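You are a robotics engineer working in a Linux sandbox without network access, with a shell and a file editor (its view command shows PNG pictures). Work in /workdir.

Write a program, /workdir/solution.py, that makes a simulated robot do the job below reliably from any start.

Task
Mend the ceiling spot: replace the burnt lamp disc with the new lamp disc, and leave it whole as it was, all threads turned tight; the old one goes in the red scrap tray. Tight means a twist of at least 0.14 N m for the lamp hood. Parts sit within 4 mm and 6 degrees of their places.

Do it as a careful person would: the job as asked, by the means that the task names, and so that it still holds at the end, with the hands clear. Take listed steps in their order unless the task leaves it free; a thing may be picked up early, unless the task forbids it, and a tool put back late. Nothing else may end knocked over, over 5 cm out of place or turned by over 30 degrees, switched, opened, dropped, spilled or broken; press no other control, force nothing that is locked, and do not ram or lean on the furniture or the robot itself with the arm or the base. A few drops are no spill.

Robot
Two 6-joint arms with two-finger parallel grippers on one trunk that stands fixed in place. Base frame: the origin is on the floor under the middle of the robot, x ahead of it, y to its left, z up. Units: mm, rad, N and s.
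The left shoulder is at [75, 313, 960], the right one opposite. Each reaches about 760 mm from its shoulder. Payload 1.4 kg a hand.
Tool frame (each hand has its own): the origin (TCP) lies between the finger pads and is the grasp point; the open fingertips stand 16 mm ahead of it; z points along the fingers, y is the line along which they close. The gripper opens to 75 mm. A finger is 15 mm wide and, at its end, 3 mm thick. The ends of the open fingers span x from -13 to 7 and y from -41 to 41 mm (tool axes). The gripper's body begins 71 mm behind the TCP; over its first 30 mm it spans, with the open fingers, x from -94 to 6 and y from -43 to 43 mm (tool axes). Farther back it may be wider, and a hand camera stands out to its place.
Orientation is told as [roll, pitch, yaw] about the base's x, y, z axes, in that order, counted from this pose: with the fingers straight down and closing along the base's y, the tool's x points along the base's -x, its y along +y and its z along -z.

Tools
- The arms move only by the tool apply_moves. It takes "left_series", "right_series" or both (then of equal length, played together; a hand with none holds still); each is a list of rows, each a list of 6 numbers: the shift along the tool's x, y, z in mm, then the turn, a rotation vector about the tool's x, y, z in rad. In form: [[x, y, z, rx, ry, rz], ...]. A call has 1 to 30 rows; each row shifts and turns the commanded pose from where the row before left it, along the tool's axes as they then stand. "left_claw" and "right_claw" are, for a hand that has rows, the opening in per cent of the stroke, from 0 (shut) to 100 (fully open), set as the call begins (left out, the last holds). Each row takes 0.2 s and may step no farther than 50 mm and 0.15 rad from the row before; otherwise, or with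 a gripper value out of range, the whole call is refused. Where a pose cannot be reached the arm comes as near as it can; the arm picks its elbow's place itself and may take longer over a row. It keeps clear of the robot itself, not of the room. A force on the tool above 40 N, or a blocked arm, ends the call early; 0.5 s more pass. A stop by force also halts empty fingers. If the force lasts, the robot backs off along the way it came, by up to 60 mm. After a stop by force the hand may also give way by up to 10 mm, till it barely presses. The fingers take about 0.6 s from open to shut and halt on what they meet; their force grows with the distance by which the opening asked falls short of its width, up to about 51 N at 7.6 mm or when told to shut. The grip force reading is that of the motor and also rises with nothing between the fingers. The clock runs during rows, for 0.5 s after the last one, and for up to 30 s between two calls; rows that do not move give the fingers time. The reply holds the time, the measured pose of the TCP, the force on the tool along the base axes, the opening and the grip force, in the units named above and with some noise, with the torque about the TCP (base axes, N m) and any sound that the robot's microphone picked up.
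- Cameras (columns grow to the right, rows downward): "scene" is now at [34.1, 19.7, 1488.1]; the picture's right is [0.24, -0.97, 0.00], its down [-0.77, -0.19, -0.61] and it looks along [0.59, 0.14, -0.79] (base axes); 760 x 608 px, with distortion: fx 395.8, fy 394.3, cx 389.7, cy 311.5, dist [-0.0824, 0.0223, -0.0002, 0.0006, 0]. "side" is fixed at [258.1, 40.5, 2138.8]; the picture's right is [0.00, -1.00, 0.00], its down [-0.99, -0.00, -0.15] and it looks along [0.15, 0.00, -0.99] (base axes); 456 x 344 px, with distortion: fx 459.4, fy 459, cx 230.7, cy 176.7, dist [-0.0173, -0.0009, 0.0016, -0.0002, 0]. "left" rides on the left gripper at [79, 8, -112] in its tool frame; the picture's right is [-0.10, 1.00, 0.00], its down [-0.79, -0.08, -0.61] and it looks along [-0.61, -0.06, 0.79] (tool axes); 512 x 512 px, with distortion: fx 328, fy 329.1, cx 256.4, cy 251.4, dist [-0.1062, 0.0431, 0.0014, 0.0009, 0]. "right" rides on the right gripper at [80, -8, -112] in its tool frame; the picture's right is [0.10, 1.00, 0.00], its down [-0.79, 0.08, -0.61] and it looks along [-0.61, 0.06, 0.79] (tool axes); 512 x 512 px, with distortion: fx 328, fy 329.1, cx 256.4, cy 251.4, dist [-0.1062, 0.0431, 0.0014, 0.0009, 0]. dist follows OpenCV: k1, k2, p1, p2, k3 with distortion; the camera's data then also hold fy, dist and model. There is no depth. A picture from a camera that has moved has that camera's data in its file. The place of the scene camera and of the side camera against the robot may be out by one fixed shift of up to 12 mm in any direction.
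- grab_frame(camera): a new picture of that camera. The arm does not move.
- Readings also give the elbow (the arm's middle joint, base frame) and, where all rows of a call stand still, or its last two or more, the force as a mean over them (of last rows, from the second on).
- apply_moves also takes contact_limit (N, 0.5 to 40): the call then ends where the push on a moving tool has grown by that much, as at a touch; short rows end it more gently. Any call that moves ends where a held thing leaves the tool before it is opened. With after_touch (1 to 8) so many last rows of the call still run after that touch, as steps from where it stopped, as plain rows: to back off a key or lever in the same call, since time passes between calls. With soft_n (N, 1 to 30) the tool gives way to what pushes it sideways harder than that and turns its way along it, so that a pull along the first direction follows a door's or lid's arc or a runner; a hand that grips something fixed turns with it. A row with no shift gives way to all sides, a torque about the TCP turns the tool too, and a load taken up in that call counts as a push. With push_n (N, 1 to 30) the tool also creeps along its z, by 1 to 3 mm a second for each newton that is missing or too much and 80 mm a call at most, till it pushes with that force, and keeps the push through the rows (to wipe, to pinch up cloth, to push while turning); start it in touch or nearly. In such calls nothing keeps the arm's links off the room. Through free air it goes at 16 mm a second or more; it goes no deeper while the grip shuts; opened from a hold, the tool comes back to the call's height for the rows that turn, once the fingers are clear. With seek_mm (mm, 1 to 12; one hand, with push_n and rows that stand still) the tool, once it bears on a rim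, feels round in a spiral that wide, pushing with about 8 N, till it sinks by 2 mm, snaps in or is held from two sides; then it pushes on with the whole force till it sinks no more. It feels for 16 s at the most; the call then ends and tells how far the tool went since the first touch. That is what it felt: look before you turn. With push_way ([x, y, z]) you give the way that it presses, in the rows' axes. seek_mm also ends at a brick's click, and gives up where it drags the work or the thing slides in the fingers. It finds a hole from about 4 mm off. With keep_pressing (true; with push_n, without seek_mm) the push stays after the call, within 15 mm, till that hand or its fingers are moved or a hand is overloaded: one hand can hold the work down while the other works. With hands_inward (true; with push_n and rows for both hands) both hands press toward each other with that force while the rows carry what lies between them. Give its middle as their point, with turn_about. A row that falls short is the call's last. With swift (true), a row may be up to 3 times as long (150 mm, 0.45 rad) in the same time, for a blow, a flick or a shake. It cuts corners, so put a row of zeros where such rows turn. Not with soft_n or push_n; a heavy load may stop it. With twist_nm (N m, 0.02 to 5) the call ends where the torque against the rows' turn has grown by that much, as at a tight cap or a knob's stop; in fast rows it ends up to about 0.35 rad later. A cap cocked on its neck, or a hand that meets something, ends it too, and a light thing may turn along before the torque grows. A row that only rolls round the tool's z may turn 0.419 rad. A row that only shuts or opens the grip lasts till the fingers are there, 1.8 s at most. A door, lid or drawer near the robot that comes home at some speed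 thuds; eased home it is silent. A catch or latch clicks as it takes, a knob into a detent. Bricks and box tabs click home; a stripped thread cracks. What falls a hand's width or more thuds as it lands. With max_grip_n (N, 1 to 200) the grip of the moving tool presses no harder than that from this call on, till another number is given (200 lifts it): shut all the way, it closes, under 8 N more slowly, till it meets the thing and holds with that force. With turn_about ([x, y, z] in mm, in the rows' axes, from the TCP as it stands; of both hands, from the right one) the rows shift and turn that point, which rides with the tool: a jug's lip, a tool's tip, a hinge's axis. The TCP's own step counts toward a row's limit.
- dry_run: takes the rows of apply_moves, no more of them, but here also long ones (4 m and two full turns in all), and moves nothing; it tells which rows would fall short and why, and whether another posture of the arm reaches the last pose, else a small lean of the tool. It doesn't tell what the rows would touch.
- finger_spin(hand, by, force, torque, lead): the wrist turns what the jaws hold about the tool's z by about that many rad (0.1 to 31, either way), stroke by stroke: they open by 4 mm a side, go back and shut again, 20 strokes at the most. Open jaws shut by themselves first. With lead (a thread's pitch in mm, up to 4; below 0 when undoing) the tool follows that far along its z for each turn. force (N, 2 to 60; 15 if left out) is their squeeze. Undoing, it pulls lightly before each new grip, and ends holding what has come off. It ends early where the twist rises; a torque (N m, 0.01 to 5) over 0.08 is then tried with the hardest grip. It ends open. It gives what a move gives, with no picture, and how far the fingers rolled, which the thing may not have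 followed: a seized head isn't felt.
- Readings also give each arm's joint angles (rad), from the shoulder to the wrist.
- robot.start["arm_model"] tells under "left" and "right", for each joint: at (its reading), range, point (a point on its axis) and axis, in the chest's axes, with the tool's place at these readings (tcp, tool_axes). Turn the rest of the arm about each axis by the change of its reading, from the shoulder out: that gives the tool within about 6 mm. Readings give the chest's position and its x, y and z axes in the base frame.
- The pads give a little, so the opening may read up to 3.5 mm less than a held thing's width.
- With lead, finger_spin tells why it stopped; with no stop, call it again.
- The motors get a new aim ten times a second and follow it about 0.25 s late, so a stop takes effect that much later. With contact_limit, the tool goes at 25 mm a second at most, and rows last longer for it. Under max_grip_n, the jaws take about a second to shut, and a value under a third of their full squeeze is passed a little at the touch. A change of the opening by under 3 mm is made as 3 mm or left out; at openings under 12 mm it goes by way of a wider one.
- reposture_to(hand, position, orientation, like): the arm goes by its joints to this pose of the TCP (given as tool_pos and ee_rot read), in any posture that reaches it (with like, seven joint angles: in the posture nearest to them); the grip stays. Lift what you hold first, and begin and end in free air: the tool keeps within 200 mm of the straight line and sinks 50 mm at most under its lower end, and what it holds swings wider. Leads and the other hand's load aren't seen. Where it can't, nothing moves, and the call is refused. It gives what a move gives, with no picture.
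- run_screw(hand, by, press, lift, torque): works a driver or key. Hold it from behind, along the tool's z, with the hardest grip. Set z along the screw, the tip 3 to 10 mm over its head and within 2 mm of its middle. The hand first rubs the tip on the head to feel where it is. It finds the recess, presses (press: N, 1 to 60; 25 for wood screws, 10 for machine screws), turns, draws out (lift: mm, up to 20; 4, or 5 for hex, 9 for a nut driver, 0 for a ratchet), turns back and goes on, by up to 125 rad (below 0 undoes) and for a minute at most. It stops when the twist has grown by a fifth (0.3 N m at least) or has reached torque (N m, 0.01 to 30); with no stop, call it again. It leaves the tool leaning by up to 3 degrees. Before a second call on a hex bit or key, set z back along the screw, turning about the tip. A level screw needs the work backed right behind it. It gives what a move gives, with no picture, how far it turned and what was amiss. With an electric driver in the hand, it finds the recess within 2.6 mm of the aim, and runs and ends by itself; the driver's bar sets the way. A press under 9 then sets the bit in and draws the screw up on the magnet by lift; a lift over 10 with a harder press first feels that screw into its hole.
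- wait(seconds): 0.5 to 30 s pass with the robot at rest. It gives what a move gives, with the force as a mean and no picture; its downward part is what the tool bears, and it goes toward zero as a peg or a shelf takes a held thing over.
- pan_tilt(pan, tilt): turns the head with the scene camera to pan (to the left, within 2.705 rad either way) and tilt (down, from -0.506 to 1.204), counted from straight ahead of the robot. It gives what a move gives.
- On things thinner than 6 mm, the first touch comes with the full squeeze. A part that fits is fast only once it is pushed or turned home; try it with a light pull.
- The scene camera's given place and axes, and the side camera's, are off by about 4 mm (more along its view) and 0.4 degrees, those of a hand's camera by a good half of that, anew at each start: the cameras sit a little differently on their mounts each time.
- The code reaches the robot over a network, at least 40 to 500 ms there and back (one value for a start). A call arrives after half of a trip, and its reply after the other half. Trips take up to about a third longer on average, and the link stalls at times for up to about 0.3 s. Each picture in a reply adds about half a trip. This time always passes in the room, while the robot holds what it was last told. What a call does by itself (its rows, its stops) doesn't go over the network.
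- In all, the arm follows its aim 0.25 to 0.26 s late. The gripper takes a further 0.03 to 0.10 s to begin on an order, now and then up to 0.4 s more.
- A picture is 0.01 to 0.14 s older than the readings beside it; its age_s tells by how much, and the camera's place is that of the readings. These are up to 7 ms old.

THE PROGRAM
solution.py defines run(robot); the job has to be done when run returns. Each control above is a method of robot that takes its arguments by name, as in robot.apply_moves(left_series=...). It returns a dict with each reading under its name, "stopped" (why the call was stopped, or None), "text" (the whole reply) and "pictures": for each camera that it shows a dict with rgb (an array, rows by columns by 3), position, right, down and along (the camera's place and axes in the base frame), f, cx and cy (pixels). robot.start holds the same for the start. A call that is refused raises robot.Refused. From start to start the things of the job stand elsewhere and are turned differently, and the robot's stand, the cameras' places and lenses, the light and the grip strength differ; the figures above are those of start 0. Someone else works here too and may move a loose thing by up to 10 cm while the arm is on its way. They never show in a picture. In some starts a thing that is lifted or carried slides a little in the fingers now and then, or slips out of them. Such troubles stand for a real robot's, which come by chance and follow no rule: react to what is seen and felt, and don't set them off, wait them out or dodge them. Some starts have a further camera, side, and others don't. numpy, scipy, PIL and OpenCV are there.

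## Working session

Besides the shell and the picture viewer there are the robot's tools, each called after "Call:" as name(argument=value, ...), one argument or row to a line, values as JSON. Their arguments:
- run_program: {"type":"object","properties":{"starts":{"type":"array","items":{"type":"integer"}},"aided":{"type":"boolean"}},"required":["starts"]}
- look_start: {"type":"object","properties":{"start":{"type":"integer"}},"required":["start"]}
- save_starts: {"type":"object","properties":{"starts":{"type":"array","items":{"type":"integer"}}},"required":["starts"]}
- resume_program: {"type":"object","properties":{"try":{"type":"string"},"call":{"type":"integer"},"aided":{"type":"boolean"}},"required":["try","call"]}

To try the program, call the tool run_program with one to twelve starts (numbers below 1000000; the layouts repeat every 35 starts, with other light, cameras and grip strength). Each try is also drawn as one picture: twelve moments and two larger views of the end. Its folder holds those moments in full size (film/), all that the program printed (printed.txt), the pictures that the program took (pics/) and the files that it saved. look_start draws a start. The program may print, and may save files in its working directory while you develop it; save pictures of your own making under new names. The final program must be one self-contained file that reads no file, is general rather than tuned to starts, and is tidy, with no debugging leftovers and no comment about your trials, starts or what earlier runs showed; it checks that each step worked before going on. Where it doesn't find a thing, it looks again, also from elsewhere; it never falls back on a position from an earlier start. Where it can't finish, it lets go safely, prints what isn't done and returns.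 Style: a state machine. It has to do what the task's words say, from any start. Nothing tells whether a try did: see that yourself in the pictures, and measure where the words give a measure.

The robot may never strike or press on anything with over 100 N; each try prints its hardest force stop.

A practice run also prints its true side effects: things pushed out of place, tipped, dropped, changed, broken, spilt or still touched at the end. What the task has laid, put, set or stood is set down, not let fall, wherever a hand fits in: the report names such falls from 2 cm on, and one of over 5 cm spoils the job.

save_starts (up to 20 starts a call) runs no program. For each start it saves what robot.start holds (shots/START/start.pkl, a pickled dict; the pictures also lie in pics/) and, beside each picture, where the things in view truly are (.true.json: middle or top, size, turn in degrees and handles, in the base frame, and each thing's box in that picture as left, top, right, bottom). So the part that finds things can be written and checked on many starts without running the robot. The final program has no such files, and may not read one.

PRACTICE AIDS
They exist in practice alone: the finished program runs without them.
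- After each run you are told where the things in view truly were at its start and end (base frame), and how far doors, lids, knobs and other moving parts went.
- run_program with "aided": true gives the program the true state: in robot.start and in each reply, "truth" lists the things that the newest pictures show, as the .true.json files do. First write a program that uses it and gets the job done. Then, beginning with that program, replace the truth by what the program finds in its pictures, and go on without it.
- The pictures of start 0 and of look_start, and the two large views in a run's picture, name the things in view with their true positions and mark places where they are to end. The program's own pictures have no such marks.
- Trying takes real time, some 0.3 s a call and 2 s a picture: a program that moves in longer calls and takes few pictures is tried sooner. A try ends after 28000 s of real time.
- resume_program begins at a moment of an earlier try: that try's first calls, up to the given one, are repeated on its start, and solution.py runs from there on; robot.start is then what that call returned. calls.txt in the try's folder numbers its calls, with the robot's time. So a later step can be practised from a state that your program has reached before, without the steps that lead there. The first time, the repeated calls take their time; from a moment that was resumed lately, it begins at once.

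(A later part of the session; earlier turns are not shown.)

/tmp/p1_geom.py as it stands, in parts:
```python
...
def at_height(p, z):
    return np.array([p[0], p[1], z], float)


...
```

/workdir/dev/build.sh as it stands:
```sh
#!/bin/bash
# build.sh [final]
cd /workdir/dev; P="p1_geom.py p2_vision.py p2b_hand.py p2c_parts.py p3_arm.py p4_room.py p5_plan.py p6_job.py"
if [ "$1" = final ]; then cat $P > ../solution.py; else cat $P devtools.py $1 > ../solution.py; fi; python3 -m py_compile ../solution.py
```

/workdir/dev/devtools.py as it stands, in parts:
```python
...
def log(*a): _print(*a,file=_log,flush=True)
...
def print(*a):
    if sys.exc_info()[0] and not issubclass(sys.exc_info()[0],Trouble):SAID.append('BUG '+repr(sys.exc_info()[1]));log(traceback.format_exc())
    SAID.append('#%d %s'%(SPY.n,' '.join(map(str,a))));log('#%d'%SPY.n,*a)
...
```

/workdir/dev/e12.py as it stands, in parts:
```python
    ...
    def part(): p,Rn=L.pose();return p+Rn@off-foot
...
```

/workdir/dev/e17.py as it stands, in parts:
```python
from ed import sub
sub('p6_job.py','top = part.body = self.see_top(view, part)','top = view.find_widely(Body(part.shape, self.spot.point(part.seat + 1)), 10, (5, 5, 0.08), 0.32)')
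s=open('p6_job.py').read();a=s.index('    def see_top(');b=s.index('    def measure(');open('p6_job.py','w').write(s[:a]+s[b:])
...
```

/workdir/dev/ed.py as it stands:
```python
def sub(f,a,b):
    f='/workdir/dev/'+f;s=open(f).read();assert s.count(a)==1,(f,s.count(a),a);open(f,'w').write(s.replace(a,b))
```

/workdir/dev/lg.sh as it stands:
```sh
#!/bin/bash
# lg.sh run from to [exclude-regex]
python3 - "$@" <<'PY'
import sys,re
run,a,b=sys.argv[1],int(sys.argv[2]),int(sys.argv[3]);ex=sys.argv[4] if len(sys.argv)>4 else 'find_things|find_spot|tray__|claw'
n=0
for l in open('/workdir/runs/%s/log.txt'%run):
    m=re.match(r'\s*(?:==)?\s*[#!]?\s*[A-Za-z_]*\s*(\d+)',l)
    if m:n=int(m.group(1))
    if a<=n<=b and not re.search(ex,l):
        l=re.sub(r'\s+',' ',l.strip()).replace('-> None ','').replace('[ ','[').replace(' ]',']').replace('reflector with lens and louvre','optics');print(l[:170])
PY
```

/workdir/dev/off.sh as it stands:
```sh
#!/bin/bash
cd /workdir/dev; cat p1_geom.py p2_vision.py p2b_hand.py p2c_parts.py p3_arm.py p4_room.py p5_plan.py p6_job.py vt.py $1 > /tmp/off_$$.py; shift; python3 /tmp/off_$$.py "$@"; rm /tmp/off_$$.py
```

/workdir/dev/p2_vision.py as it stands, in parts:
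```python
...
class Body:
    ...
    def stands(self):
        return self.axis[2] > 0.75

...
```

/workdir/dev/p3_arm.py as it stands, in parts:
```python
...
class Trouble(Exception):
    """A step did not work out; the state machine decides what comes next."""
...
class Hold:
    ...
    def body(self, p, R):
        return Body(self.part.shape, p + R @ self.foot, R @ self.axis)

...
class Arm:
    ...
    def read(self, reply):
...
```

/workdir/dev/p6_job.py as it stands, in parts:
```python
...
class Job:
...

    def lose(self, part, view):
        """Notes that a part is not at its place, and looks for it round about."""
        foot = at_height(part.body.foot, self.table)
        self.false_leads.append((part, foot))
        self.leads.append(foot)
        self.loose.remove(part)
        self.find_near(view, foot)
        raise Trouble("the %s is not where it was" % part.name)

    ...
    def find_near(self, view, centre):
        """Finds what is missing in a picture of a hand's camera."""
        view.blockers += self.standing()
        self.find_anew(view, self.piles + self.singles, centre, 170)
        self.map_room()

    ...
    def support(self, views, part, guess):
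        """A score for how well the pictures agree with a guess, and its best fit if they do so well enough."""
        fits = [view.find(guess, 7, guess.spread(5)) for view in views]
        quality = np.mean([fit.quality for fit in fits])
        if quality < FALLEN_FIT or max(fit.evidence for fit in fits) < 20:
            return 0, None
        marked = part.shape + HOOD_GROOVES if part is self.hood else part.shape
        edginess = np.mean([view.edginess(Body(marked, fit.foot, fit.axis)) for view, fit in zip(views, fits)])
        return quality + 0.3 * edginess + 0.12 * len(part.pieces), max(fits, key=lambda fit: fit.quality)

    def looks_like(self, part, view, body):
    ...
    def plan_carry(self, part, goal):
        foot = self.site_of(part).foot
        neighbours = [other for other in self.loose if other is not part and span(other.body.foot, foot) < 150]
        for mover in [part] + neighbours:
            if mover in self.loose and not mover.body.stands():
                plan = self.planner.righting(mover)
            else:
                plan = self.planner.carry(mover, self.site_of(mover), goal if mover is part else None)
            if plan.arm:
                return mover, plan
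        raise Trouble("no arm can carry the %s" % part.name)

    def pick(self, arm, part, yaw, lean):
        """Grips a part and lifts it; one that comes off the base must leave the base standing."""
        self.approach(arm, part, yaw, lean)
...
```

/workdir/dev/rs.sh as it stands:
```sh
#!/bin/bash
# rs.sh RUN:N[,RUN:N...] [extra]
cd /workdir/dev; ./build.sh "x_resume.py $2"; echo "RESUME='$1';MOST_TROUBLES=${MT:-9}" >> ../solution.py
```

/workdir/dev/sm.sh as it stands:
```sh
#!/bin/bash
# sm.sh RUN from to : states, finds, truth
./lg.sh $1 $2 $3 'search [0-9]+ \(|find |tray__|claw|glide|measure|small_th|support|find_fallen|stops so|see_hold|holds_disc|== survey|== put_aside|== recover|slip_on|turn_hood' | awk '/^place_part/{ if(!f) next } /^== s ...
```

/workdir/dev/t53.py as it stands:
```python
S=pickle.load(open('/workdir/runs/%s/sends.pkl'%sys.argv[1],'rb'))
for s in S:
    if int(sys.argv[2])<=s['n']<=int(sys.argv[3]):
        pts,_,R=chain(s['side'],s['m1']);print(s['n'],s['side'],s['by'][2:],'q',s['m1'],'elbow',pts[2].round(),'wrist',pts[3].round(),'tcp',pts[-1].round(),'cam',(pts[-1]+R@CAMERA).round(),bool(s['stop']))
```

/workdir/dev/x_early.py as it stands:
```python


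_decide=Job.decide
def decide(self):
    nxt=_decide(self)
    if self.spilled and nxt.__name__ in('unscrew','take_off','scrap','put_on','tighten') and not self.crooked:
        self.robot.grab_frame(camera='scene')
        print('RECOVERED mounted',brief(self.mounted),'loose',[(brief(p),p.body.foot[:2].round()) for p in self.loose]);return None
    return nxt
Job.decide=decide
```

```bash
cd /workdir/dev; python3 - <<'E'
import glob,re
for d in sorted(glob.glob('/workdir/runs/04[678]_*')+glob.glob('/workdir/runs/05[45]_*')):
    L=open(d+'/log.txt').read().split('\n');out=[];sup=[]
    for i,l in enumerate(L):
        m=re.match(r'\s*support (\d+) (.*?) (-?\d\.\d\d) \[',l)
        if m:sup.append(float(m[3]))
        if 'find_fallen' in l:
            if 'True' in l and sup:
                m=re.match(r'\s*place_part (\d+) \((.*?) B.*None ?(\w*)',L[i-1]);out.append('%s:%s%s %.2f'%(m[1],m[2][:3]+'+'*m[2].count('+'),{'LIES':'L','INV':'I','':''}[m[3]],max(sup)))
            sup=[]
    if out:print(d[-12:].replace('_start','/').lstrip('/'),'; '.join(out))
E
```

```text
046/91 11:refI 0.25; 11:lenI 0.17; 15:lou 0.25; 50:refL 0.11; 90:len 0.33; 115:ref 0.31
047/30 15:refL 0.18; 23:louI 0.49; 43:newL -0.04; 218:refI 0.38; 223:lenI 0.35; 247:louL 0.13
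048/100 207:bur 0.22; 276:new 0.31
048/101 183:new 0.27; 283:hoo 0.07
048/102 122:hooL 0.18; 155:hoo 0.18; 228:ref++ 0.39; 278:bur 0.36
048/103 293:ref++ 0.22
048/92 122:hoo 0.01
048/93 138:hooI 0.13; 167:hooL 0.07; 210:hoo 0.00; 322:newI 0.40; 357:newL 0.09; 385:new 0.23
048/94 223:hooL 0.26; 223:len+I 0.17; 252:newL 0.10; 261:refL -0.11; 289:hoo 0.14; 327:ref 0.16
048/95 141:hooL 0.18; 170:hoo 0.07; 263:new 0.36; 318:ref++ 0.64
048/96 135:ref 0.44; 135:len 0.36; 242:ref 0.36; 291:louL -0.12
048/97 231:newL -0.04; 307:newL -0.05
048/99 213:new 0.14; 266:ref 0.43; 266:len+ 0.30
054/102 150:hooI 0.13; 178:hooL 0.01; 206:hooI 0.09; 234:hooL 0.01; 265:hooI 0.09; 294:hooL -0.01; 322:hoo 0.16; 356:ref+ 0.09; 360:louI 0.14; 385:louL 0.15; 409:lou 0.42; 490:ref+ 0.10
054/82 135:refL 0.08
054/83 205:bur 0.37; 247:bur 0.15; 287:bur 0.14
054/84 189:new 0.28
054/85 135:ref+ 0.38; 135:lou 0.22
054/87 307:hoo 0.04
054/94 135:len 0.42; 143:refI 0.13
054/96 200:new 0.19; 254:len+L 0.15; 303:refL 0.04; 333:louL 0.01
055/94 6:len 0.42; 14:refI 0.13; 153:louL -0.01; 185:refI 0.48; 223:refL 0.17
```

```bash
cd /workdir/dev; python3 - <<'E'
from ed import sub
sub('p6_job.py','''        return quality + 0.3 * edginess + 0.12 * len(part.pieces), max(fits, key=lambda fit: fit.quality)
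''','''        score = quality + 0.3 * edginess + 0.12 * len(part.pieces)
        return score, max(fits, key=lambda fit: fit.quality) if score > 0.05 or part is self.hood else None
''')
sub('p6_job.py','''            if plan.arm:
                return mover, plan
        raise Trouble("no arm can carry the %s" % part.name)
''','''            if plan.arm:
                return mover, plan
        if part in self.loose and not part.body.stands():
            self.forget(part)
        raise Trouble("no arm can carry the %s" % part.name)
''')
sub('p6_job.py','''    def lose(self, part, view):
        """Notes that a part is not at its place, and looks for it round about."""
        foot = at_height(part.body.foot, self.table)
        self.false_leads.append((part, foot))
        self.leads.append(foot)
        self.loose.remove(part)
        self.find_near(view, foot)
''','''    def forget(self, part):
        self.false_leads.append((part, part.body.foot))
        self.loose.remove(part)

    def lose(self, part, view):
        """Notes that a part is not at its place, and looks for it round about."""
        self.forget(part)
        self.leads.append(at_height(part.body.foot, self.table))
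        self.find_near(view, self.leads[-1])
''')
E
grep -n "false_leads" p6_job.py; ./rs.sh 055_start94:219 x_early.py
```

```text
32:        self.loose, self.leads, self.false_leads, self.inspected = [], [], [], self.mounted
56:        sought = expected + [part for part, _ in self.false_leads] + self.singles
137:        self.spilled, self.false_leads = True, []
314:        self.false_leads.append((part, part.body.foot))
409:        refuted = sum(lost is part and span(body.foot, foot) < 15 for lost, foot in self.false_leads) > 1
```

Call:
resume_program(
  try="055_start94",
  call=219,
  aided=true,
)

```text
start 94: the program ran to its end; ended at 972 s after 126 calls; force stops 0; side effects: none; picture: runs/056_start94/film.png
truly, at the start (base frame, mm): spot lamp base middle [460.0, 140.0, 769.0], turned -58.0 degrees; new lamp disc middle [323.0, 23.0, 749.0], turned -21.0 degrees; frosted lens middle [460.0, 140.0, 830.0], turned -58.0 degrees; louvre middle [460.0, 140.0, 841.0], turned -58.0 degrees; lamp hood middle [460.0, 140.0, 817.0], turned -58.0 degrees; red scrap tray top [545.0, -148.0, 744.0], turned -45.0 degrees; leaflet middle [604.0, 303.0, 873.0], turned -43.0 degrees; scrap tray middle [545.0, -148.0, 751.0], turned -45.0 degrees
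truly, at the end (base frame, mm): spot lamp base middle [461.0, 140.0, 769.0], turned -58.0 degrees; new lamp disc middle [320.0, 13.0, 749.0], turned -21.0 degrees; reflector middle [243.0, 66.0, 752.0], turned -177.0 degrees; frosted lens middle [471.0, 72.0, 748.0], turned -14.0 degrees; louvre middle [483.0, -24.0, 748.0], turned -35.0 degrees; lamp hood middle [332.0, 169.0, 776.0], turned 43.0 degrees; burnt lamp disc middle [462.0, 140.0, 801.0], turned -58.0 degrees; red scrap tray top [545.0, -148.0, 744.0], turned -45.0 degrees; leaflet middle [183.0, 749.0, 873.0], turned -45.0 degrees; scrap tray middle [545.0, -148.0, 751.0], turned -45.0 degrees; leaflet middle [604.0, 303.0, 873.0], turned -43.0 degrees
#36 stand_up: the fingers have not closed on the reflector
#73 ['the right forearm leant on something, up to 6 N']
#74 ['the right forearm leant on something, up to 4 N']
#75 ['the right forearm leant on something, up to 9 N']
#76 ['the right forearm leant on something, up to 5 N']
... 1 more
#114 stand_up: no arm can carry the louvre
#126 RECOVERED mounted (burnt) loose [('new d', array([323.,   4.])), ('hood', array([336., 162.])), ('lens', 
#126 end clock 972 pics 46 cpu 114
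```

```bash
cd /workdir/dev; ./sm.sh 056_start94 36 90 150 | grep -v "^P" | head -20; ./off.sh t53.py 056_start94 66 80 | cut -c1-200
```

```text
#36 Trouble in stand_up: the fingers have not closed on the reflector
T 42 reflector 451 -82 752 y-26 t180 | louvre 483 -24 748 y-35 t0
== inspect 46
== search 51
== stand_up 56
righting 56 (louvr) -> (inf None 0 0 0 0 None)
righting 56 (refle) -> (1.97 right 0.90 0.09 -0.77 1.94 table[364. -72. 754.])
! 73 apply_moves ['the right forearm leant on something, up to 6 N']
! 74 apply_moves ['the right forearm leant on something, up to 4 N']
! 75 apply_moves ['the right forearm leant on something, up to 9 N']
! 76 apply_moves ['the right forearm leant on something, up to 5 N']
! 77 apply_moves ['the right forearm leant on something, up to 6 N']
T 81 reflector 382 -60 764 y20 t90 | hood 332 169 776 y43 t0
== search 81
== stand_up 86
righting 86 (louvr) -> (inf None 0 0 0 0 None)
righting 86 (refle) -> (3.27 right 0.90 1.90 -0.67 -0.20 table[244. 60. 743.])
67 right ['pick', 'carry'] q [ 0.65  0.62  2.34 -0.72  0.41  0.38] elbow [ 198. -196. 1175.] wrist [ 281. -133.  945.] tcp [438. -79. 769.] cam [302. -92. 768.] False
69 right ['pick', 'carry'] q [ 0.65  0.49  2.33 -0.6   0.41  0.38] elbow [ 174. -214. 1193.] wrist [ 282. -133.  980.] tcp [441. -77. 807.] cam [305. -90. 803.] False
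70 right ['rise', 'tip_over'] q [ 0.65  0.36  2.31 -0.47  0.41  0.38] elbow [ 151. -232. 1207.] wrist [ 282. -133. 1015.] tcp [443. -76. 843.] cam [307. -89. 838.] False
71 right ['travel', 'tip_over'] q [ 1.01  1.14  1.14  1.37  0.59 -0.74] elbow [ 199.  -81. 1071.] wrist [319. 110. 958.] tcp [352. -56. 802.] cam [342. -40. 938.] False
72 right ['g', 'touch_down'] q [ 1.01  1.16  1.11  1.35  0.59 -0.75] elbow [ 200.  -79. 1066.] wrist [321. 112. 954.] tcp [356. -51. 796.] cam [344. -37. 932.] False
73 right ['g', 'touch_down'] q [ 1.01  1.16  1.13  1.32  0.59 -0.74] elbow [ 200.  -79. 1066.] wrist [319. 111. 949.] tcp [356. -51. 789.] cam [342. -39. 925.] False
74 right ['g', 'touch_down'] q [ 1.    1.15  1.17  1.26  0.59 -0.73] elbow [ 201.  -81. 1069.] wrist [320. 105. 948.] tcp [358. -52. 784.] cam [341. -44. 919.] False
75 right ['g', 'touch_down'] q [ 1.    1.14  1.19  1.21  0.58 -0.73] elbow [ 201.  -82. 1071.] wrist [320. 102. 947.] tcp [360. -50. 778.] cam [341. -47. 913.] False
76 right ['g', 'touch_down'] q [ 1.    1.12  1.24  1.15  0.58 -0.72] elbow [ 198.  -83. 1076.] wrist [314.  99. 945.] tcp [357. -49. 773.] cam [335. -49. 909.] False
77 right ['let_go', 'stand'] q [ 1.    1.12  1.24  1.14  0.58 -0.72] elbow [ 198.  -83. 1076.] wrist [314.  99. 945.] tcp [358. -48. 772.] cam [336. -49. 907.] False
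78 right ['rise', 'let_go'] q [ 1.    1.03  1.23  1.24  0.58 -0.72] elbow [ 192.  -92. 1096.] wrist [314.  99. 985.] tcp [358. -48. 813.] cam [336. -49. 948.] False
79 right ['park', 'survey'] q [ 0.01 -0.2   1.89  1.31 -0.04  0.04] elbow [  29. -300. 1219.] wrist [ 279. -298. 1248.] tcp [ 269. -291. 1004.] cam [ 175. -293. 1104.] False
```

```bash
cd /workdir/dev; ./build.sh final; mkdir -p old/c12; cp p*.py old/c12; cp ../solution.py old/c12/solution_final.py; awk 'length>120' ../solution.py | wc -l; grep -c "pickle\|open(" ../solution.py; md5sum ../solution.py; ls ../runs | sed 's/.*start//' | sort -n | uniq | tail -4 | tr '\n' ' '
```

```text
0
0
32793b54cc0dc1836a2a6ebc6d3786a7  ../solution.py
113 114 115 116 
```

Call:
run_program(
  starts=[117,118,119,120,121,122,123,124,125,126,127,128],
)

```text
start 117: the program ran to its end; ended at 607 s after 341 calls; force stops 0; side effects: none; picture: runs/057_start117/film.png
truly, at the start (base frame, mm): spot lamp base middle [383.0, 211.0, 769.0], turned -45.0 degrees; new lamp disc middle [492.0, 42.0, 749.0], turned -80.0 degrees; frosted lens middle [383.0, 211.0, 830.0], turned -45.0 degrees; louvre middle [383.0, 211.0, 841.0], turned -45.0 degrees; lamp hood middle [383.0, 211.0, 817.0], turned -45.0 degrees; red scrap tray top [580.0, -42.0, 744.0], turned -45.0 degrees; leaflet middle [546.0, 377.0, 873.0], turned -28.0 degrees; spout middle [134.0, 485.0, 754.0], turned -5.0 degrees; scrap tray middle [580.0, -42.0, 751.0], turned -45.0 degrees; vent cap middle [49.0, 530.0, 748.0], turned -45.0 degrees; press top middle [198.0, 636.0, 750.0], turned -45.0 degrees
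truly, at the end (base frame, mm): spot lamp base middle [379.0, 211.0, 769.0], turned -53.0 degrees; new lamp disc middle [379.0, 212.0, 801.0], turned -104.0 degrees; frosted lens middle [380.0, 212.0, 830.0], turned -54.0 degrees; louvre middle [381.0, 212.0, 841.0], turned -54.0 degrees; lamp hood middle [379.0, 211.0, 817.0], turned 45.0 degrees; burnt lamp disc middle [582.0, -44.0, 753.0], turned -64.0 degrees; red scrap tray top [580.0, -42.0, 744.0], turned -45.0 degrees; spout middle [134.0, 485.0, 754.0], turned -5.0 degrees; leaflet middle [546.0, 377.0, 873.0], turned -28.0 degrees; press top middle [198.0, 636.0, 750.0], turned -45.0 degrees; pump body middle [22.0, 657.0, 769.0], turned -45.0 degrees
Trouble in put_on: the new disc is not where it was
Done: the new disc is in, the hood is tight and the burnt disc lies in the tray.

start 118: the program ran to its end; ended at 602 s after 335 calls; force stops 0; side effects: none; picture: runs/057_start118/film.png
truly, at the start (base frame, mm): spot lamp base middle [458.0, 105.0, 769.0], turned -69.0 degrees; new lamp disc middle [300.0, 73.0, 749.0], turned -55.0 degrees; frosted lens middle [458.0, 105.0, 830.0], turned -69.0 degrees; louvre middle [458.0, 105.0, 841.0], turned -69.0 degrees; lamp hood middle [458.0, 105.0, 817.0], turned -69.0 degrees; red scrap tray top [545.0, -148.0, 744.0], turned -45.0 degrees; leaflet middle [639.0, 229.0, 873.0], turned -51.0 degrees; scrap tray middle [545.0, -148.0, 751.0], turned -45.0 degrees
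truly, at the end (base frame, mm): spot lamp base middle [459.0, 106.0, 769.0], turned -69.0 degrees; new lamp disc middle [460.0, 105.0, 801.0], turned -41.0 degrees; frosted lens middle [461.0, 105.0, 830.0], turned -69.0 degrees; louvre middle [461.0, 106.0, 841.0], turned -70.0 degrees; lamp hood middle [459.0, 106.0, 817.0], turned 49.0 degrees; burnt lamp disc middle [543.0, -148.0, 753.0], turned -84.0 degrees; red scrap tray top [545.0, -148.0, 744.0], turned -45.0 degrees; press top middle [162.0, 530.0, 750.0], turned -45.0 degrees; pump body middle [-13.0, 550.0, 769.0], turned -45.0 degrees; leaflet middle [183.0, 749.0, 873.0], turned -45.0 degrees; scrap tray middle [545.0, -148.0, 751.0], turned -45.0 degrees; leaflet middle [639.0, 229.0, 873.0], turned -51.0 degrees
Done: the new disc is in, the hood is tight and the burnt disc lies in the tray.

start 119: the program ran to its end; ended at 641 s after 379 calls; force stops 0; side effects: none; picture: runs/057_start119/film.png
truly, at the start (base frame, mm): spot lamp base middle [435.0, 218.0, 769.0], turned -48.0 degrees; new lamp disc middle [593.0, 129.0, 749.0], turned 93.0 degrees; frosted lens middle [435.0, 218.0, 830.0], turned -48.0 degrees; louvre middle [435.0, 218.0, 841.0], turned -48.0 degrees; lamp hood middle [435.0, 218.0, 817.0], turned -48.0 degrees; red scrap tray top [615.0, -7.0, 744.0], turned -45.0 degrees; spout middle [170.0, 521.0, 754.0], turned -5.0 degrees; riser pipe middle [180.0, 612.0, 770.0], turned -45.0 degrees; scrap tray middle [615.0, -7.0, 751.0], turned -45.0 degrees; leaflet middle [657.0, 397.0, 873.0], turned -52.0 degrees
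truly, at the end (base frame, mm): spot lamp base middle [436.0, 219.0, 769.0], turned -50.0 degrees; new lamp disc middle [436.0, 219.0, 801.0], turned 94.0 degrees; frosted lens middle [436.0, 219.0, 830.0], turned -51.0 degrees; louvre middle [436.0, 220.0, 841.0], turned -6.0 degrees; lamp hood middle [436.0, 219.0, 817.0], turned 87.0 degrees; burnt lamp disc middle [622.0, -6.0, 753.0], turned -17.0 degrees; red scrap tray top [615.0, -7.0, 744.0], turned -45.0 degrees; spout middle [170.0, 521.0, 754.0], turned -5.0 degrees; riser pipe middle [180.0, 612.0, 770.0], turned -45.0 degrees; press top middle [233.0, 672.0, 750.0], turned -45.0 degrees; pump body middle [58.0, 692.0, 769.0], turned -45.0 degrees
Trouble in put_on: the reflector with lens with louvre does not seem to sit well
Done: the new disc is in, the hood is tight and the burnt disc lies in the tray.

start 120: the program ran to its end; ended at 787 s after 355 calls; force stops 0; side effects: none; picture: runs/057_start120/film.png
truly, at the start (base frame, mm): spot lamp base middle [488.0, 80.0, 769.0], turned -87.0 degrees; new lamp disc middle [290.0, 84.0, 749.0], turned 77.0 degrees; frosted lens middle [488.0, 80.0, 830.0], turned -87.0 degrees; louvre middle [488.0, 80.0, 841.0], turned -87.0 degrees; lamp hood middle [488.0, 80.0, 817.0], turned -87.0 degrees; red scrap tray top [545.0, -78.0, 744.0], turned -45.0 degrees; leaflet middle [569.0, 291.0, 873.0], turned -49.0 degrees; scrap tray middle [545.0, -78.0, 751.0], turned -45.0 degrees
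truly, at the end (base frame, mm): spot lamp base middle [488.0, 83.0, 769.0], turned -85.0 degrees; new lamp disc middle [488.0, 83.0, 801.0], turned 101.0 degrees; frosted lens middle [488.0, 84.0, 830.0], turned -87.0 degrees; louvre middle [487.0, 84.0, 841.0], turned -87.0 degrees; lamp hood middle [488.0, 83.0, 817.0], turned -38.0 degrees; burnt lamp disc middle [544.0, -80.0, 753.0], turned -88.0 degrees; red scrap tray top [545.0, -78.0, 744.0], turned -45.0 degrees; press top middle [162.0, 601.0, 750.0], turned -45.0 degrees; leaflet middle [569.0, 291.0, 873.0], turned -49.0 degrees; pump body middle [-13.0, 621.0, 769.0], turned -45.0 degrees; scrap tray middle [545.0, -78.0, 751.0], turned -45.0 degrees
Trouble in put_on: the left arm was stopped: stopped in row 9 (left hand): the held thing left the tool; the commanded pose is now the measured one
Done: the new disc is in, the hood is tight and the burnt disc lies in the tray.

start 121: the program ran to its end; ended at 662 s after 318 calls; force stops 0; side effects: none; picture: runs/057_start121/film.png
truly, at the start (base frame, mm): spot lamp base middle [413.0, 135.0, 769.0], turned -56.0 degrees; new lamp disc middle [289.0, 371.0, 749.0], turned 110.0 degrees; frosted lens middle [413.0, 135.0, 830.0], turned -56.0 degrees; louvre middle [413.0, 135.0, 841.0], turned -56.0 degrees; lamp hood middle [413.0, 135.0, 817.0], turned -56.0 degrees; red scrap tray top [509.0, -42.0, 744.0], turned -45.0 degrees; leaflet middle [500.0, 451.0, 873.0], turned -34.0 degrees; scrap tray middle [509.0, -42.0, 751.0], turned -45.0 degrees; spout middle [63.0, 485.0, 754.0], turned -5.0 degrees
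truly, at the end (base frame, mm): spot lamp base middle [413.0, 135.0, 769.0], turned -57.0 degrees; new lamp disc middle [413.0, 135.0, 801.0], turned 28.0 degrees; frosted lens middle [414.0, 135.0, 830.0], turned -58.0 degrees; louvre middle [414.0, 135.0, 841.0], turned -60.0 degrees; lamp hood middle [413.0, 135.0, 817.0], turned 52.0 degrees; burnt lamp disc middle [511.0, -41.0, 753.0], turned -55.0 degrees; red scrap tray top [509.0, -42.0, 744.0], turned -45.0 degrees; leaflet middle [500.0, 451.0, 873.0], turned -34.0 degrees; spout middle [63.0, 485.0, 754.0], turned -5.0 degrees; riser pipe middle [74.0, 576.0, 770.0], turned -45.0 degrees; press top middle [127.0, 636.0, 750.0], turned -45.0 degrees; vent cap middle [-21.0, 530.0, 748.0], turned -45.0 degrees; scrap tray middle [509.0, -42.0, 751.0], turned -45.0 degrees
Done: the new disc is in, the hood is tight and the burnt disc lies in the tray.

start 122: the program ran to its end; ended at 592 s after 330 calls; force stops 0; side effects: none; picture: runs/057_start122/film.png
truly, at the start (base frame, mm): spot lamp base middle [503.0, 101.0, 769.0], turned -102.0 degrees; new lamp disc middle [476.0, -21.0, 749.0], turned -98.0 degrees; frosted lens middle [503.0, 101.0, 830.0], turned -102.0 degrees; louvre middle [503.0, 101.0, 841.0], turned -102.0 degrees; lamp hood middle [503.0, 101.0, 817.0], turned -102.0 degrees; red scrap tray top [614.0, -119.0, 744.0], turned 47.0 degrees; spout middle [588.0, 348.0, 754.0], turned -50.0 degrees; scrap tray middle [614.0, -119.0, 751.0], turned 47.0 degrees
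truly, at the end (base frame, mm): spot lamp base middle [502.0, 104.0, 769.0], turned -100.0 degrees; new lamp disc middle [502.0, 104.0, 801.0], turned -82.0 degrees; frosted lens middle [502.0, 104.0, 830.0], turned -102.0 degrees; louvre middle [502.0, 105.0, 841.0], turned -102.0 degrees; lamp hood middle [502.0, 104.0, 817.0], turned 8.0 degrees; burnt lamp disc middle [615.0, -116.0, 753.0], turned -145.0 degrees; red scrap tray top [614.0, -119.0, 744.0], turned 47.0 degrees; vent cap middle [560.0, 440.0, 748.0], turned -90.0 degrees; spout middle [588.0, 348.0, 754.0], turned -50.0 degrees
Done: the new disc is in, the hood is tight and the burnt disc lies in the tray.

start 123: the program ran to its end; ended at 580 s after 309 calls; force stops 0; side effects: none; picture: runs/057_start123/film.png
truly, at the start (base frame, mm): spot lamp base middle [545.0, 156.0, 769.0], turned -135.0 degrees; new lamp disc middle [357.0, 49.0, 749.0], turned 162.0 degrees; louvre middle [545.0, 156.0, 841.0], turned -135.0 degrees; lamp hood middle [545.0, 156.0, 817.0], turned -135.0 degrees; red scrap tray top [380.0, -190.0, 744.0], turned -90.0 degrees; scrap tray middle [380.0, -190.0, 751.0], turned -90.0 degrees; spout middle [438.0, 498.0, 754.0], turned -50.0 degrees; riser pipe middle [510.0, 555.0, 770.0], turned -90.0 degrees; vent cap middle [410.0, 590.0, 748.0], turned -90.0 degrees
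truly, at the end (base frame, mm): spot lamp base middle [544.0, 159.0, 769.0], turned -136.0 degrees; new lamp disc middle [544.0, 159.0, 801.0], turned -178.0 degrees; louvre middle [544.0, 159.0, 841.0], turned -139.0 degrees; lamp hood middle [544.0, 159.0, 817.0], turned -32.0 degrees; burnt lamp disc middle [385.0, -188.0, 753.0], turned 163.0 degrees; red scrap tray top [380.0, -190.0, 744.0], turned -90.0 degrees; scrap tray middle [380.0, -190.0, 751.0], turned -90.0 degrees; spout middle [438.0, 498.0, 754.0], turned -50.0 degrees; vent cap middle [410.0, 590.0, 748.0], turned -90.0 degrees; riser pipe middle [510.0, 555.0, 770.0], turned -90.0 degrees
Done: the new disc is in, the hood is tight and the burnt disc lies in the tray.

start 124: the program ran to its end; ended at 620 s after 332 calls; force stops 0; side effects: none; picture: runs/057_start124/film.png
truly, at the start (base frame, mm): spot lamp base middle [468.0, 33.0, 769.0], turned -49.0 degrees; new lamp disc middle [324.0, 91.0, 749.0], turned 54.0 degrees; frosted lens middle [468.0, 33.0, 830.0], turned -49.0 degrees; louvre middle [468.0, 33.0, 841.0], turned -49.0 degrees; lamp hood middle [468.0, 33.0, 817.0], turned -49.0 degrees; red scrap tray top [544.0, -148.0, 744.0], turned -45.0 degrees; scrap tray middle [544.0, -148.0, 751.0], turned -45.0 degrees; leaflet middle [565.0, 328.0, 873.0], turned -51.0 degrees
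truly, at the end (base frame, mm): spot lamp base middle [469.0, 36.0, 769.0], turned -46.0 degrees; new lamp disc middle [469.0, 36.0, 801.0], turned 55.0 degrees; frosted lens middle [470.0, 35.0, 830.0], turned -47.0 degrees; louvre middle [469.0, 35.0, 841.0], turned -47.0 degrees; lamp hood middle [469.0, 36.0, 817.0], turned 60.0 degrees; burnt lamp disc middle [548.0, -149.0, 753.0], turned -51.0 degrees; red scrap tray top [544.0, -148.0, 744.0], turned -45.0 degrees; riser pipe middle [110.0, 470.0, 770.0], turned -45.0 degrees; press top middle [163.0, 530.0, 750.0], turned -45.0 degrees; leaflet middle [565.0, 328.0, 873.0], turned -51.0 degrees; pump body middle [-13.0, 550.0, 769.0], turned -45.0 degrees; leaflet middle [183.0, 749.0, 873.0], turned -45.0 degrees; scrap tray middle [544.0, -148.0, 751.0], turned -45.0 degrees
Done: the new disc is in, the hood is tight and the burnt disc lies in the tray.

start 125: the program ran to its end; ended at 773 s after 401 calls; force stops 0; side effects: none; picture: runs/057_start125/film.png
truly, at the start (base frame, mm): spot lamp base middle [484.0, 80.0, 769.0], turned -75.0 degrees; new lamp disc middle [322.0, 264.0, 749.0], turned -172.0 degrees; frosted lens middle [484.0, 80.0, 830.0], turned -75.0 degrees; louvre middle [484.0, 80.0, 841.0], turned -75.0 degrees; lamp hood middle [484.0, 80.0, 817.0], turned -75.0 degrees; red scrap tray top [513.0, 292.0, 744.0], turned -38.0 degrees; scrap tray middle [513.0, 292.0, 751.0], turned -38.0 degrees; leaflet middle [677.0, 451.0, 873.0], turned -46.0 degrees
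truly, at the end (base frame, mm): spot lamp base middle [486.0, 80.0, 769.0], turned -77.0 degrees; new lamp disc middle [486.0, 80.0, 801.0], turned 112.0 degrees; frosted lens middle [487.0, 80.0, 830.0], turned -66.0 degrees; louvre middle [487.0, 80.0, 841.0], turned -60.0 degrees; lamp hood middle [486.0, 80.0, 817.0], turned 68.0 degrees; burnt lamp disc middle [515.0, 290.0, 753.0], turned -24.0 degrees; red scrap tray top [513.0, 292.0, 744.0], turned -38.0 degrees; spout middle [134.0, 556.0, 754.0], turned -5.0 degrees; riser pipe middle [145.0, 647.0, 770.0], turned -45.0 degrees; scrap tray middle [513.0, 292.0, 751.0], turned -38.0 degrees; press top middle [198.0, 707.0, 750.0], turned -45.0 degrees
Trouble in put_on: the new disc is not where it was
Trouble in put_on: the reflector with lens with louvre does not go on
Done: the new disc is in, the hood is tight and the burnt disc lies in the tray.

start 126: the program ran to its end; ended at 729 s after 344 calls; force stops 0; side effects: none; picture: runs/057_start126/film.png
truly, at the start (base frame, mm): spot lamp base middle [380.0, 107.0, 769.0], turned 4.0 degrees; new lamp disc middle [265.0, 25.0, 749.0], turned 85.0 degrees; frosted lens middle [380.0, 107.0, 830.0], turned 4.0 degrees; louvre middle [380.0, 107.0, 841.0], turned 4.0 degrees; lamp hood middle [380.0, 107.0, 817.0], turned 4.0 degrees; red scrap tray top [545.0, -148.0, 744.0], turned -45.0 degrees; leaflet middle [572.0, 271.0, 873.0], turned -46.0 degrees; scrap tray middle [545.0, -148.0, 751.0], turned -45.0 degrees
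truly, at the end (base frame, mm): spot lamp base middle [385.0, 105.0, 769.0], turned 2.0 degrees; new lamp disc middle [385.0, 105.0, 801.0], turned 113.0 degrees; frosted lens middle [385.0, 106.0, 830.0], turned 1.0 degrees; louvre middle [384.0, 106.0, 841.0], turned 0.0 degrees; lamp hood middle [385.0, 105.0, 817.0], turned 111.0 degrees; burnt lamp disc middle [546.0, -147.0, 753.0], turned -40.0 degrees; red scrap tray top [545.0, -148.0, 744.0], turned -45.0 degrees; press top middle [162.0, 530.0, 750.0], turned -45.0 degrees; leaflet middle [572.0, 271.0, 873.0], turned -46.0 degrees; pump body middle [-13.0, 550.0, 769.0], turned -45.0 degrees; leaflet middle [183.0, 749.0, 873.0], turned -45.0 degrees; scrap tray middle [545.0, -148.0, 751.0], turned -45.0 degrees
Trouble in take_off: the fingers have not closed on the burnt disc
Done: the new disc is in, the hood is tight and the burnt disc lies in the tray.

start 127: the program ran to its end; ended at 615 s after 321 calls; force stops 0; side effects: none; picture: runs/057_start127/film.png
truly, at the start (base frame, mm): spot lamp base middle [322.0, 141.0, 769.0], turned -63.0 degrees; new lamp disc middle [459.0, 182.0, 749.0], turned -154.0 degrees; frosted lens middle [322.0, 141.0, 830.0], turned -63.0 degrees; louvre middle [322.0, 141.0, 841.0], turned -63.0 degrees; lamp hood middle [322.0, 141.0, 817.0], turned -63.0 degrees; red scrap tray top [509.0, -42.0, 744.0], turned -45.0 degrees; leaflet middle [590.0, 363.0, 873.0], turned -36.0 degrees; scrap tray middle [509.0, -42.0, 751.0], turned -45.0 degrees; spout middle [63.0, 485.0, 754.0], turned -5.0 degrees; riser pipe middle [74.0, 576.0, 770.0], turned -45.0 degrees
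truly, at the end (base frame, mm): spot lamp base middle [322.0, 141.0, 769.0], turned -65.0 degrees; new lamp disc middle [323.0, 141.0, 801.0], turned -174.0 degrees; frosted lens middle [324.0, 140.0, 830.0], turned -38.0 degrees; louvre middle [324.0, 140.0, 841.0], turned -38.0 degrees; lamp hood middle [322.0, 141.0, 817.0], turned 47.0 degrees; burnt lamp disc middle [509.0, -42.0, 753.0], turned -80.0 degrees; red scrap tray top [509.0, -42.0, 744.0], turned -45.0 degrees; spout middle [63.0, 485.0, 754.0], turned -5.0 degrees; riser pipe middle [74.0, 576.0, 770.0], turned -45.0 degrees; leaflet middle [590.0, 363.0, 873.0], turned -36.0 degrees; vent cap middle [-21.0, 530.0, 748.0], turned -45.0 degrees; scrap tray middle [509.0, -42.0, 751.0], turned -45.0 degrees
Done: the new disc is in, the hood is tight and the burnt disc lies in the tray.

start 128: the program ran to its end; ended at 649 s after 341 calls; force stops 0; side effects: none; picture: runs/057_start128/film.png
truly, at the start (base frame, mm): spot lamp base middle [514.0, 35.0, 769.0], turned -66.0 degrees; new lamp disc middle [342.0, -45.0, 749.0], turned 97.0 degrees; frosted lens middle [514.0, 35.0, 830.0], turned -66.0 degrees; louvre middle [514.0, 35.0, 841.0], turned -66.0 degrees; lamp hood middle [514.0, 35.0, 817.0], turned -66.0 degrees; red scrap tray top [544.0, -148.0, 744.0], turned -45.0 degrees; leaflet middle [596.0, 291.0, 873.0], turned -46.0 degrees; scrap tray middle [544.0, -148.0, 751.0], turned -45.0 degrees
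truly, at the end (base frame, mm): spot lamp base middle [511.0, 35.0, 769.0], turned -63.0 degrees; new lamp disc middle [511.0, 35.0, 801.0], turned 115.0 degrees; frosted lens middle [510.0, 35.0, 830.0], turned -65.0 degrees; louvre middle [511.0, 34.0, 841.0], turned -65.0 degrees; lamp hood middle [511.0, 35.0, 817.0], turned 61.0 degrees; burnt lamp disc middle [544.0, -150.0, 753.0], turned -70.0 degrees; red scrap tray top [545.0, -148.0, 744.0], turned -45.0 degrees; press top middle [163.0, 530.0, 750.0], turned -45.0 degrees; leaflet middle [596.0, 291.0, 873.0], turned -46.0 degrees; pump body middle [-13.0, 550.0, 769.0], turned -45.0 degrees; leaflet middle [183.0, 749.0, 873.0], turned -45.0 degrees; scrap tray middle [545.0, -148.0, 751.0], turned -45.0 degrees
Trouble in put_on: the hood is not where it was
Done: the new disc is in, the hood is tight and the burnt disc lies in the tray.
```

```bash
cd /workdir; md5sum solution.py dev/old/c12/solution_final.py; wc solution.py; ls runs | tail -15; ls runs/057_start120
```

```text
32793b54cc0dc1836a2a6ebc6d3786a7  solution.py
32793b54cc0dc1836a2a6ebc6d3786a7  dev/old/c12/solution_final.py
  2058  12456 102650 solution.py
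054_start97
055_start94
056_start94
057_start117
057_start118
057_start119
057_start120
057_start121
057_start122
057_start123
057_start124
057_start125
057_start126
057_start127
057_start128
calls.txt
film
film.png
pics
printed.txt
solution.py
```

View /workdir/runs/057_start120/film.png

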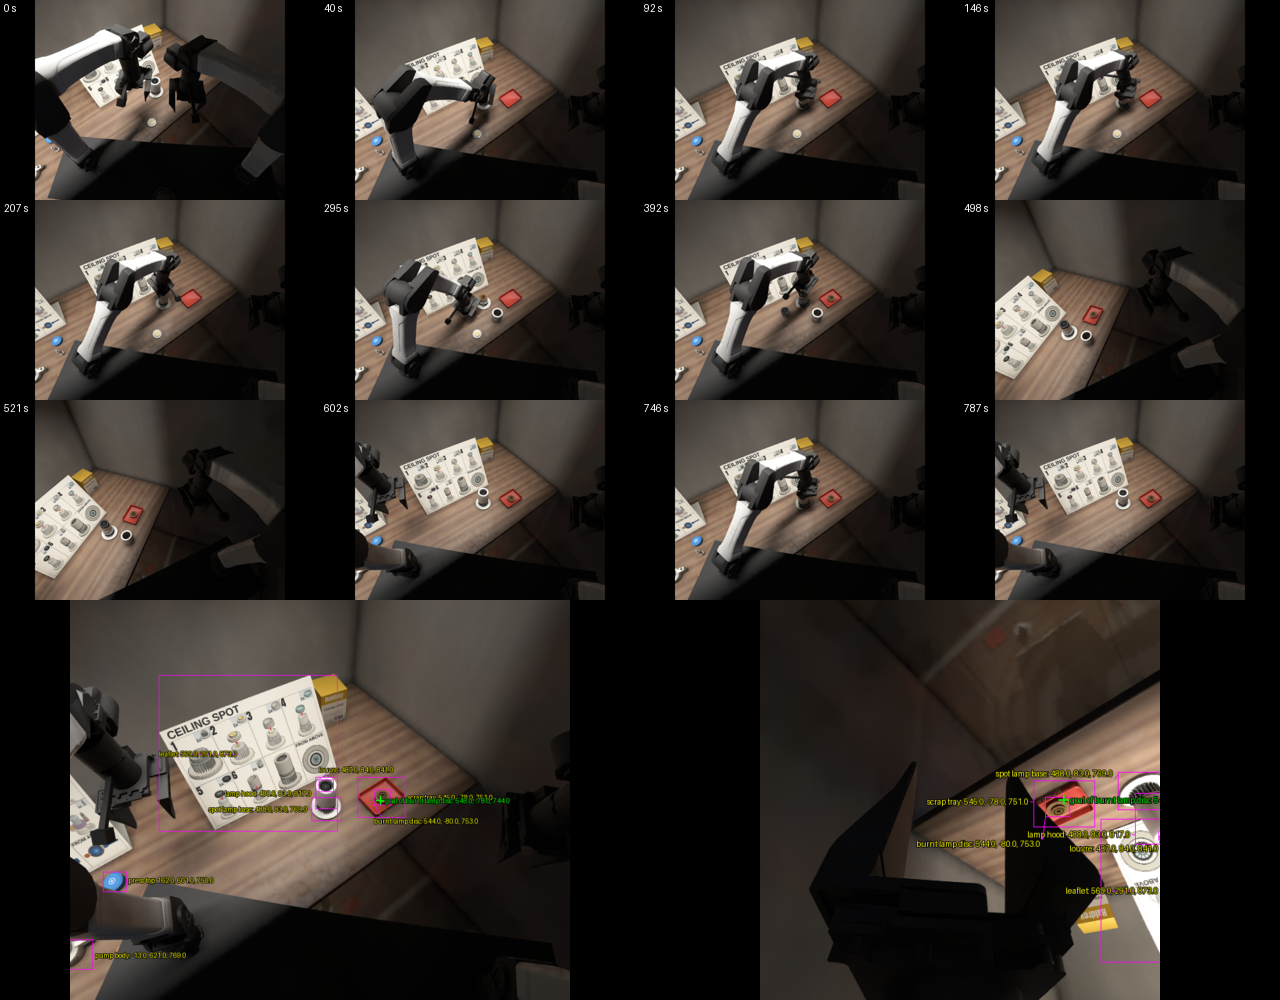

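```bash
cd /workdir; for s in 117 118 119 120 121 122 123 124 125 126 127 128; do echo "== $s"; cat runs/057_start$s/printed.txt | tail -30; done
```

```text
== 117
Trouble in put_on: the new disc is not where it was
Done: the new disc is in, the hood is tight and the burnt disc lies in the tray.
== 118
Done: the new disc is in, the hood is tight and the burnt disc lies in the tray.
== 119
Trouble in put_on: the reflector with lens with louvre does not seem to sit well
Done: the new disc is in, the hood is tight and the burnt disc lies in the tray.
== 120
Trouble in put_on: the left arm was stopped: stopped in row 9 (left hand): the held thing left the tool; the commanded pose is now the measured one
Done: the new disc is in, the hood is tight and the burnt disc lies in the tray.
== 121
Done: the new disc is in, the hood is tight and the burnt disc lies in the tray.
== 122
Done: the new disc is in, the hood is tight and the burnt disc lies in the tray.
== 123
Done: the new disc is in, the hood is tight and the burnt disc lies in the tray.
== 124
Done: the new disc is in, the hood is tight and the burnt disc lies in the tray.
== 125
Trouble in put_on: the new disc is not where it was
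Trouble in put_on: the reflector with lens with louvre does not go on
Done: the new disc is in, the hood is tight and the burnt disc lies in the tray.
== 126
Trouble in take_off: the fingers have not closed on the burnt disc
Done: the new disc is in, the hood is tight and the burnt disc lies in the tray.
== 127
Done: the new disc is in, the hood is tight and the burnt disc lies in the tray.
== 128
Trouble in put_on: the hood is not where it was
Done: the new disc is in, the hood is tight and the burnt disc lies in the tray.
```

```bash
cd /workdir; grep -n -i "left the tool\|thud\|sound" runs/057_start120/calls.txt | cut -c1-260 | head; wc -l runs/057_start120/calls.txt; awk 'NR>=1' runs/057_start120/calls.txt | cut -c1-170 | awk '{print}' | sed -n '1,5p'; ls runs/057_start120/film; for s in 117 118 119 120 121 122 123 124 125 126 127 128; do echo -n "$s: "; grep -c -i "thud" runs/057_start$s/calls.txt; done
```

```text
355 runs/057_start120/calls.txt
1 2.8 s apply_moves
2 5.5 s apply_moves
3 6.9 s pan_tilt
4 7.2 s grab_frame
5 13.8 s apply_moves
00_0s.png
01_40s.png
02_92s.png
03_146s.png
04_207s.png
05_295s.png
06_392s.png
07_498s.png
08_521s.png
09_602s.png
10_746s.png
11_787s.png
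117: 0
118: 0
119: 0
120: 0
121: 0
122: 0
123: 0
124: 0
125: 0
126: 0
127: 0
128: 0
```

```bash
cd /workdir; sed -n 1,60p solution.py; grep -n "open(\|pickle\|imwrite\|truth\|np.save\|np.load" solution.py
```

```text
"""Mends the ceiling spot: hood and optics off, burnt disc to the tray, new disc in, optics and hood back on.

The scene camera finds the parts and the free table. Each hand's camera first calibrates its arm, and then
guides and checks every grip and placing. Job, at the end of the file, is the state machine.
Units are mm, rad, N and N m; places are in the robot's base frame.
"""

import itertools
from collections import namedtuple

import cv2
import numpy as np
from scipy.spatial import ConvexHull

# ---------------------------------------------------------------- geometry

EX, EY, UP = np.eye(3)
DOWN = np.diag([-1.0, 1.0, -1.0])


def unit(v):
    return v / np.maximum(np.linalg.norm(v, axis=-1, keepdims=True), 1e-12)


def rot(v):
    return cv2.Rodrigues(np.array(v, float))[0]


def rotvec(R):
    sine = np.array([R[2, 1] - R[1, 2], R[0, 2] - R[2, 0], R[1, 0] - R[0, 1]]) / 2
    return unit(sine) * np.arctan2(np.linalg.norm(sine), (np.trace(R) - 1) / 2)


def turn_onto(a, b):
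    """The smallest turn that takes direction a to direction b, as a rotation vector."""
    c = np.cross(a, b)
    return unit(c) * np.arctan2(np.linalg.norm(c), a @ b)


def attitude(yaw, lean):
    """Tool axes for a hand that faces yaw, with its fingers leaning forward by lean."""
    return rot(UP * yaw) @ rot(-EY * lean) @ DOWN


def facing(R):
    return float(np.arctan2(-R[0, 1], R[1, 1]))


def between(R, end_R, share):
    """Tool axes part of the way from one attitude to another, never swinging round the back."""
    swing = facing(end_R) - facing(R)
    rest = rotvec(rot(-UP * swing) @ end_R @ R.T)
    return rot(UP * swing * share) @ rot(rest * share) @ R


def heading(yaw):
    return np.array([np.cos(yaw), np.sin(yaw), 0.0])


def level(v):
```

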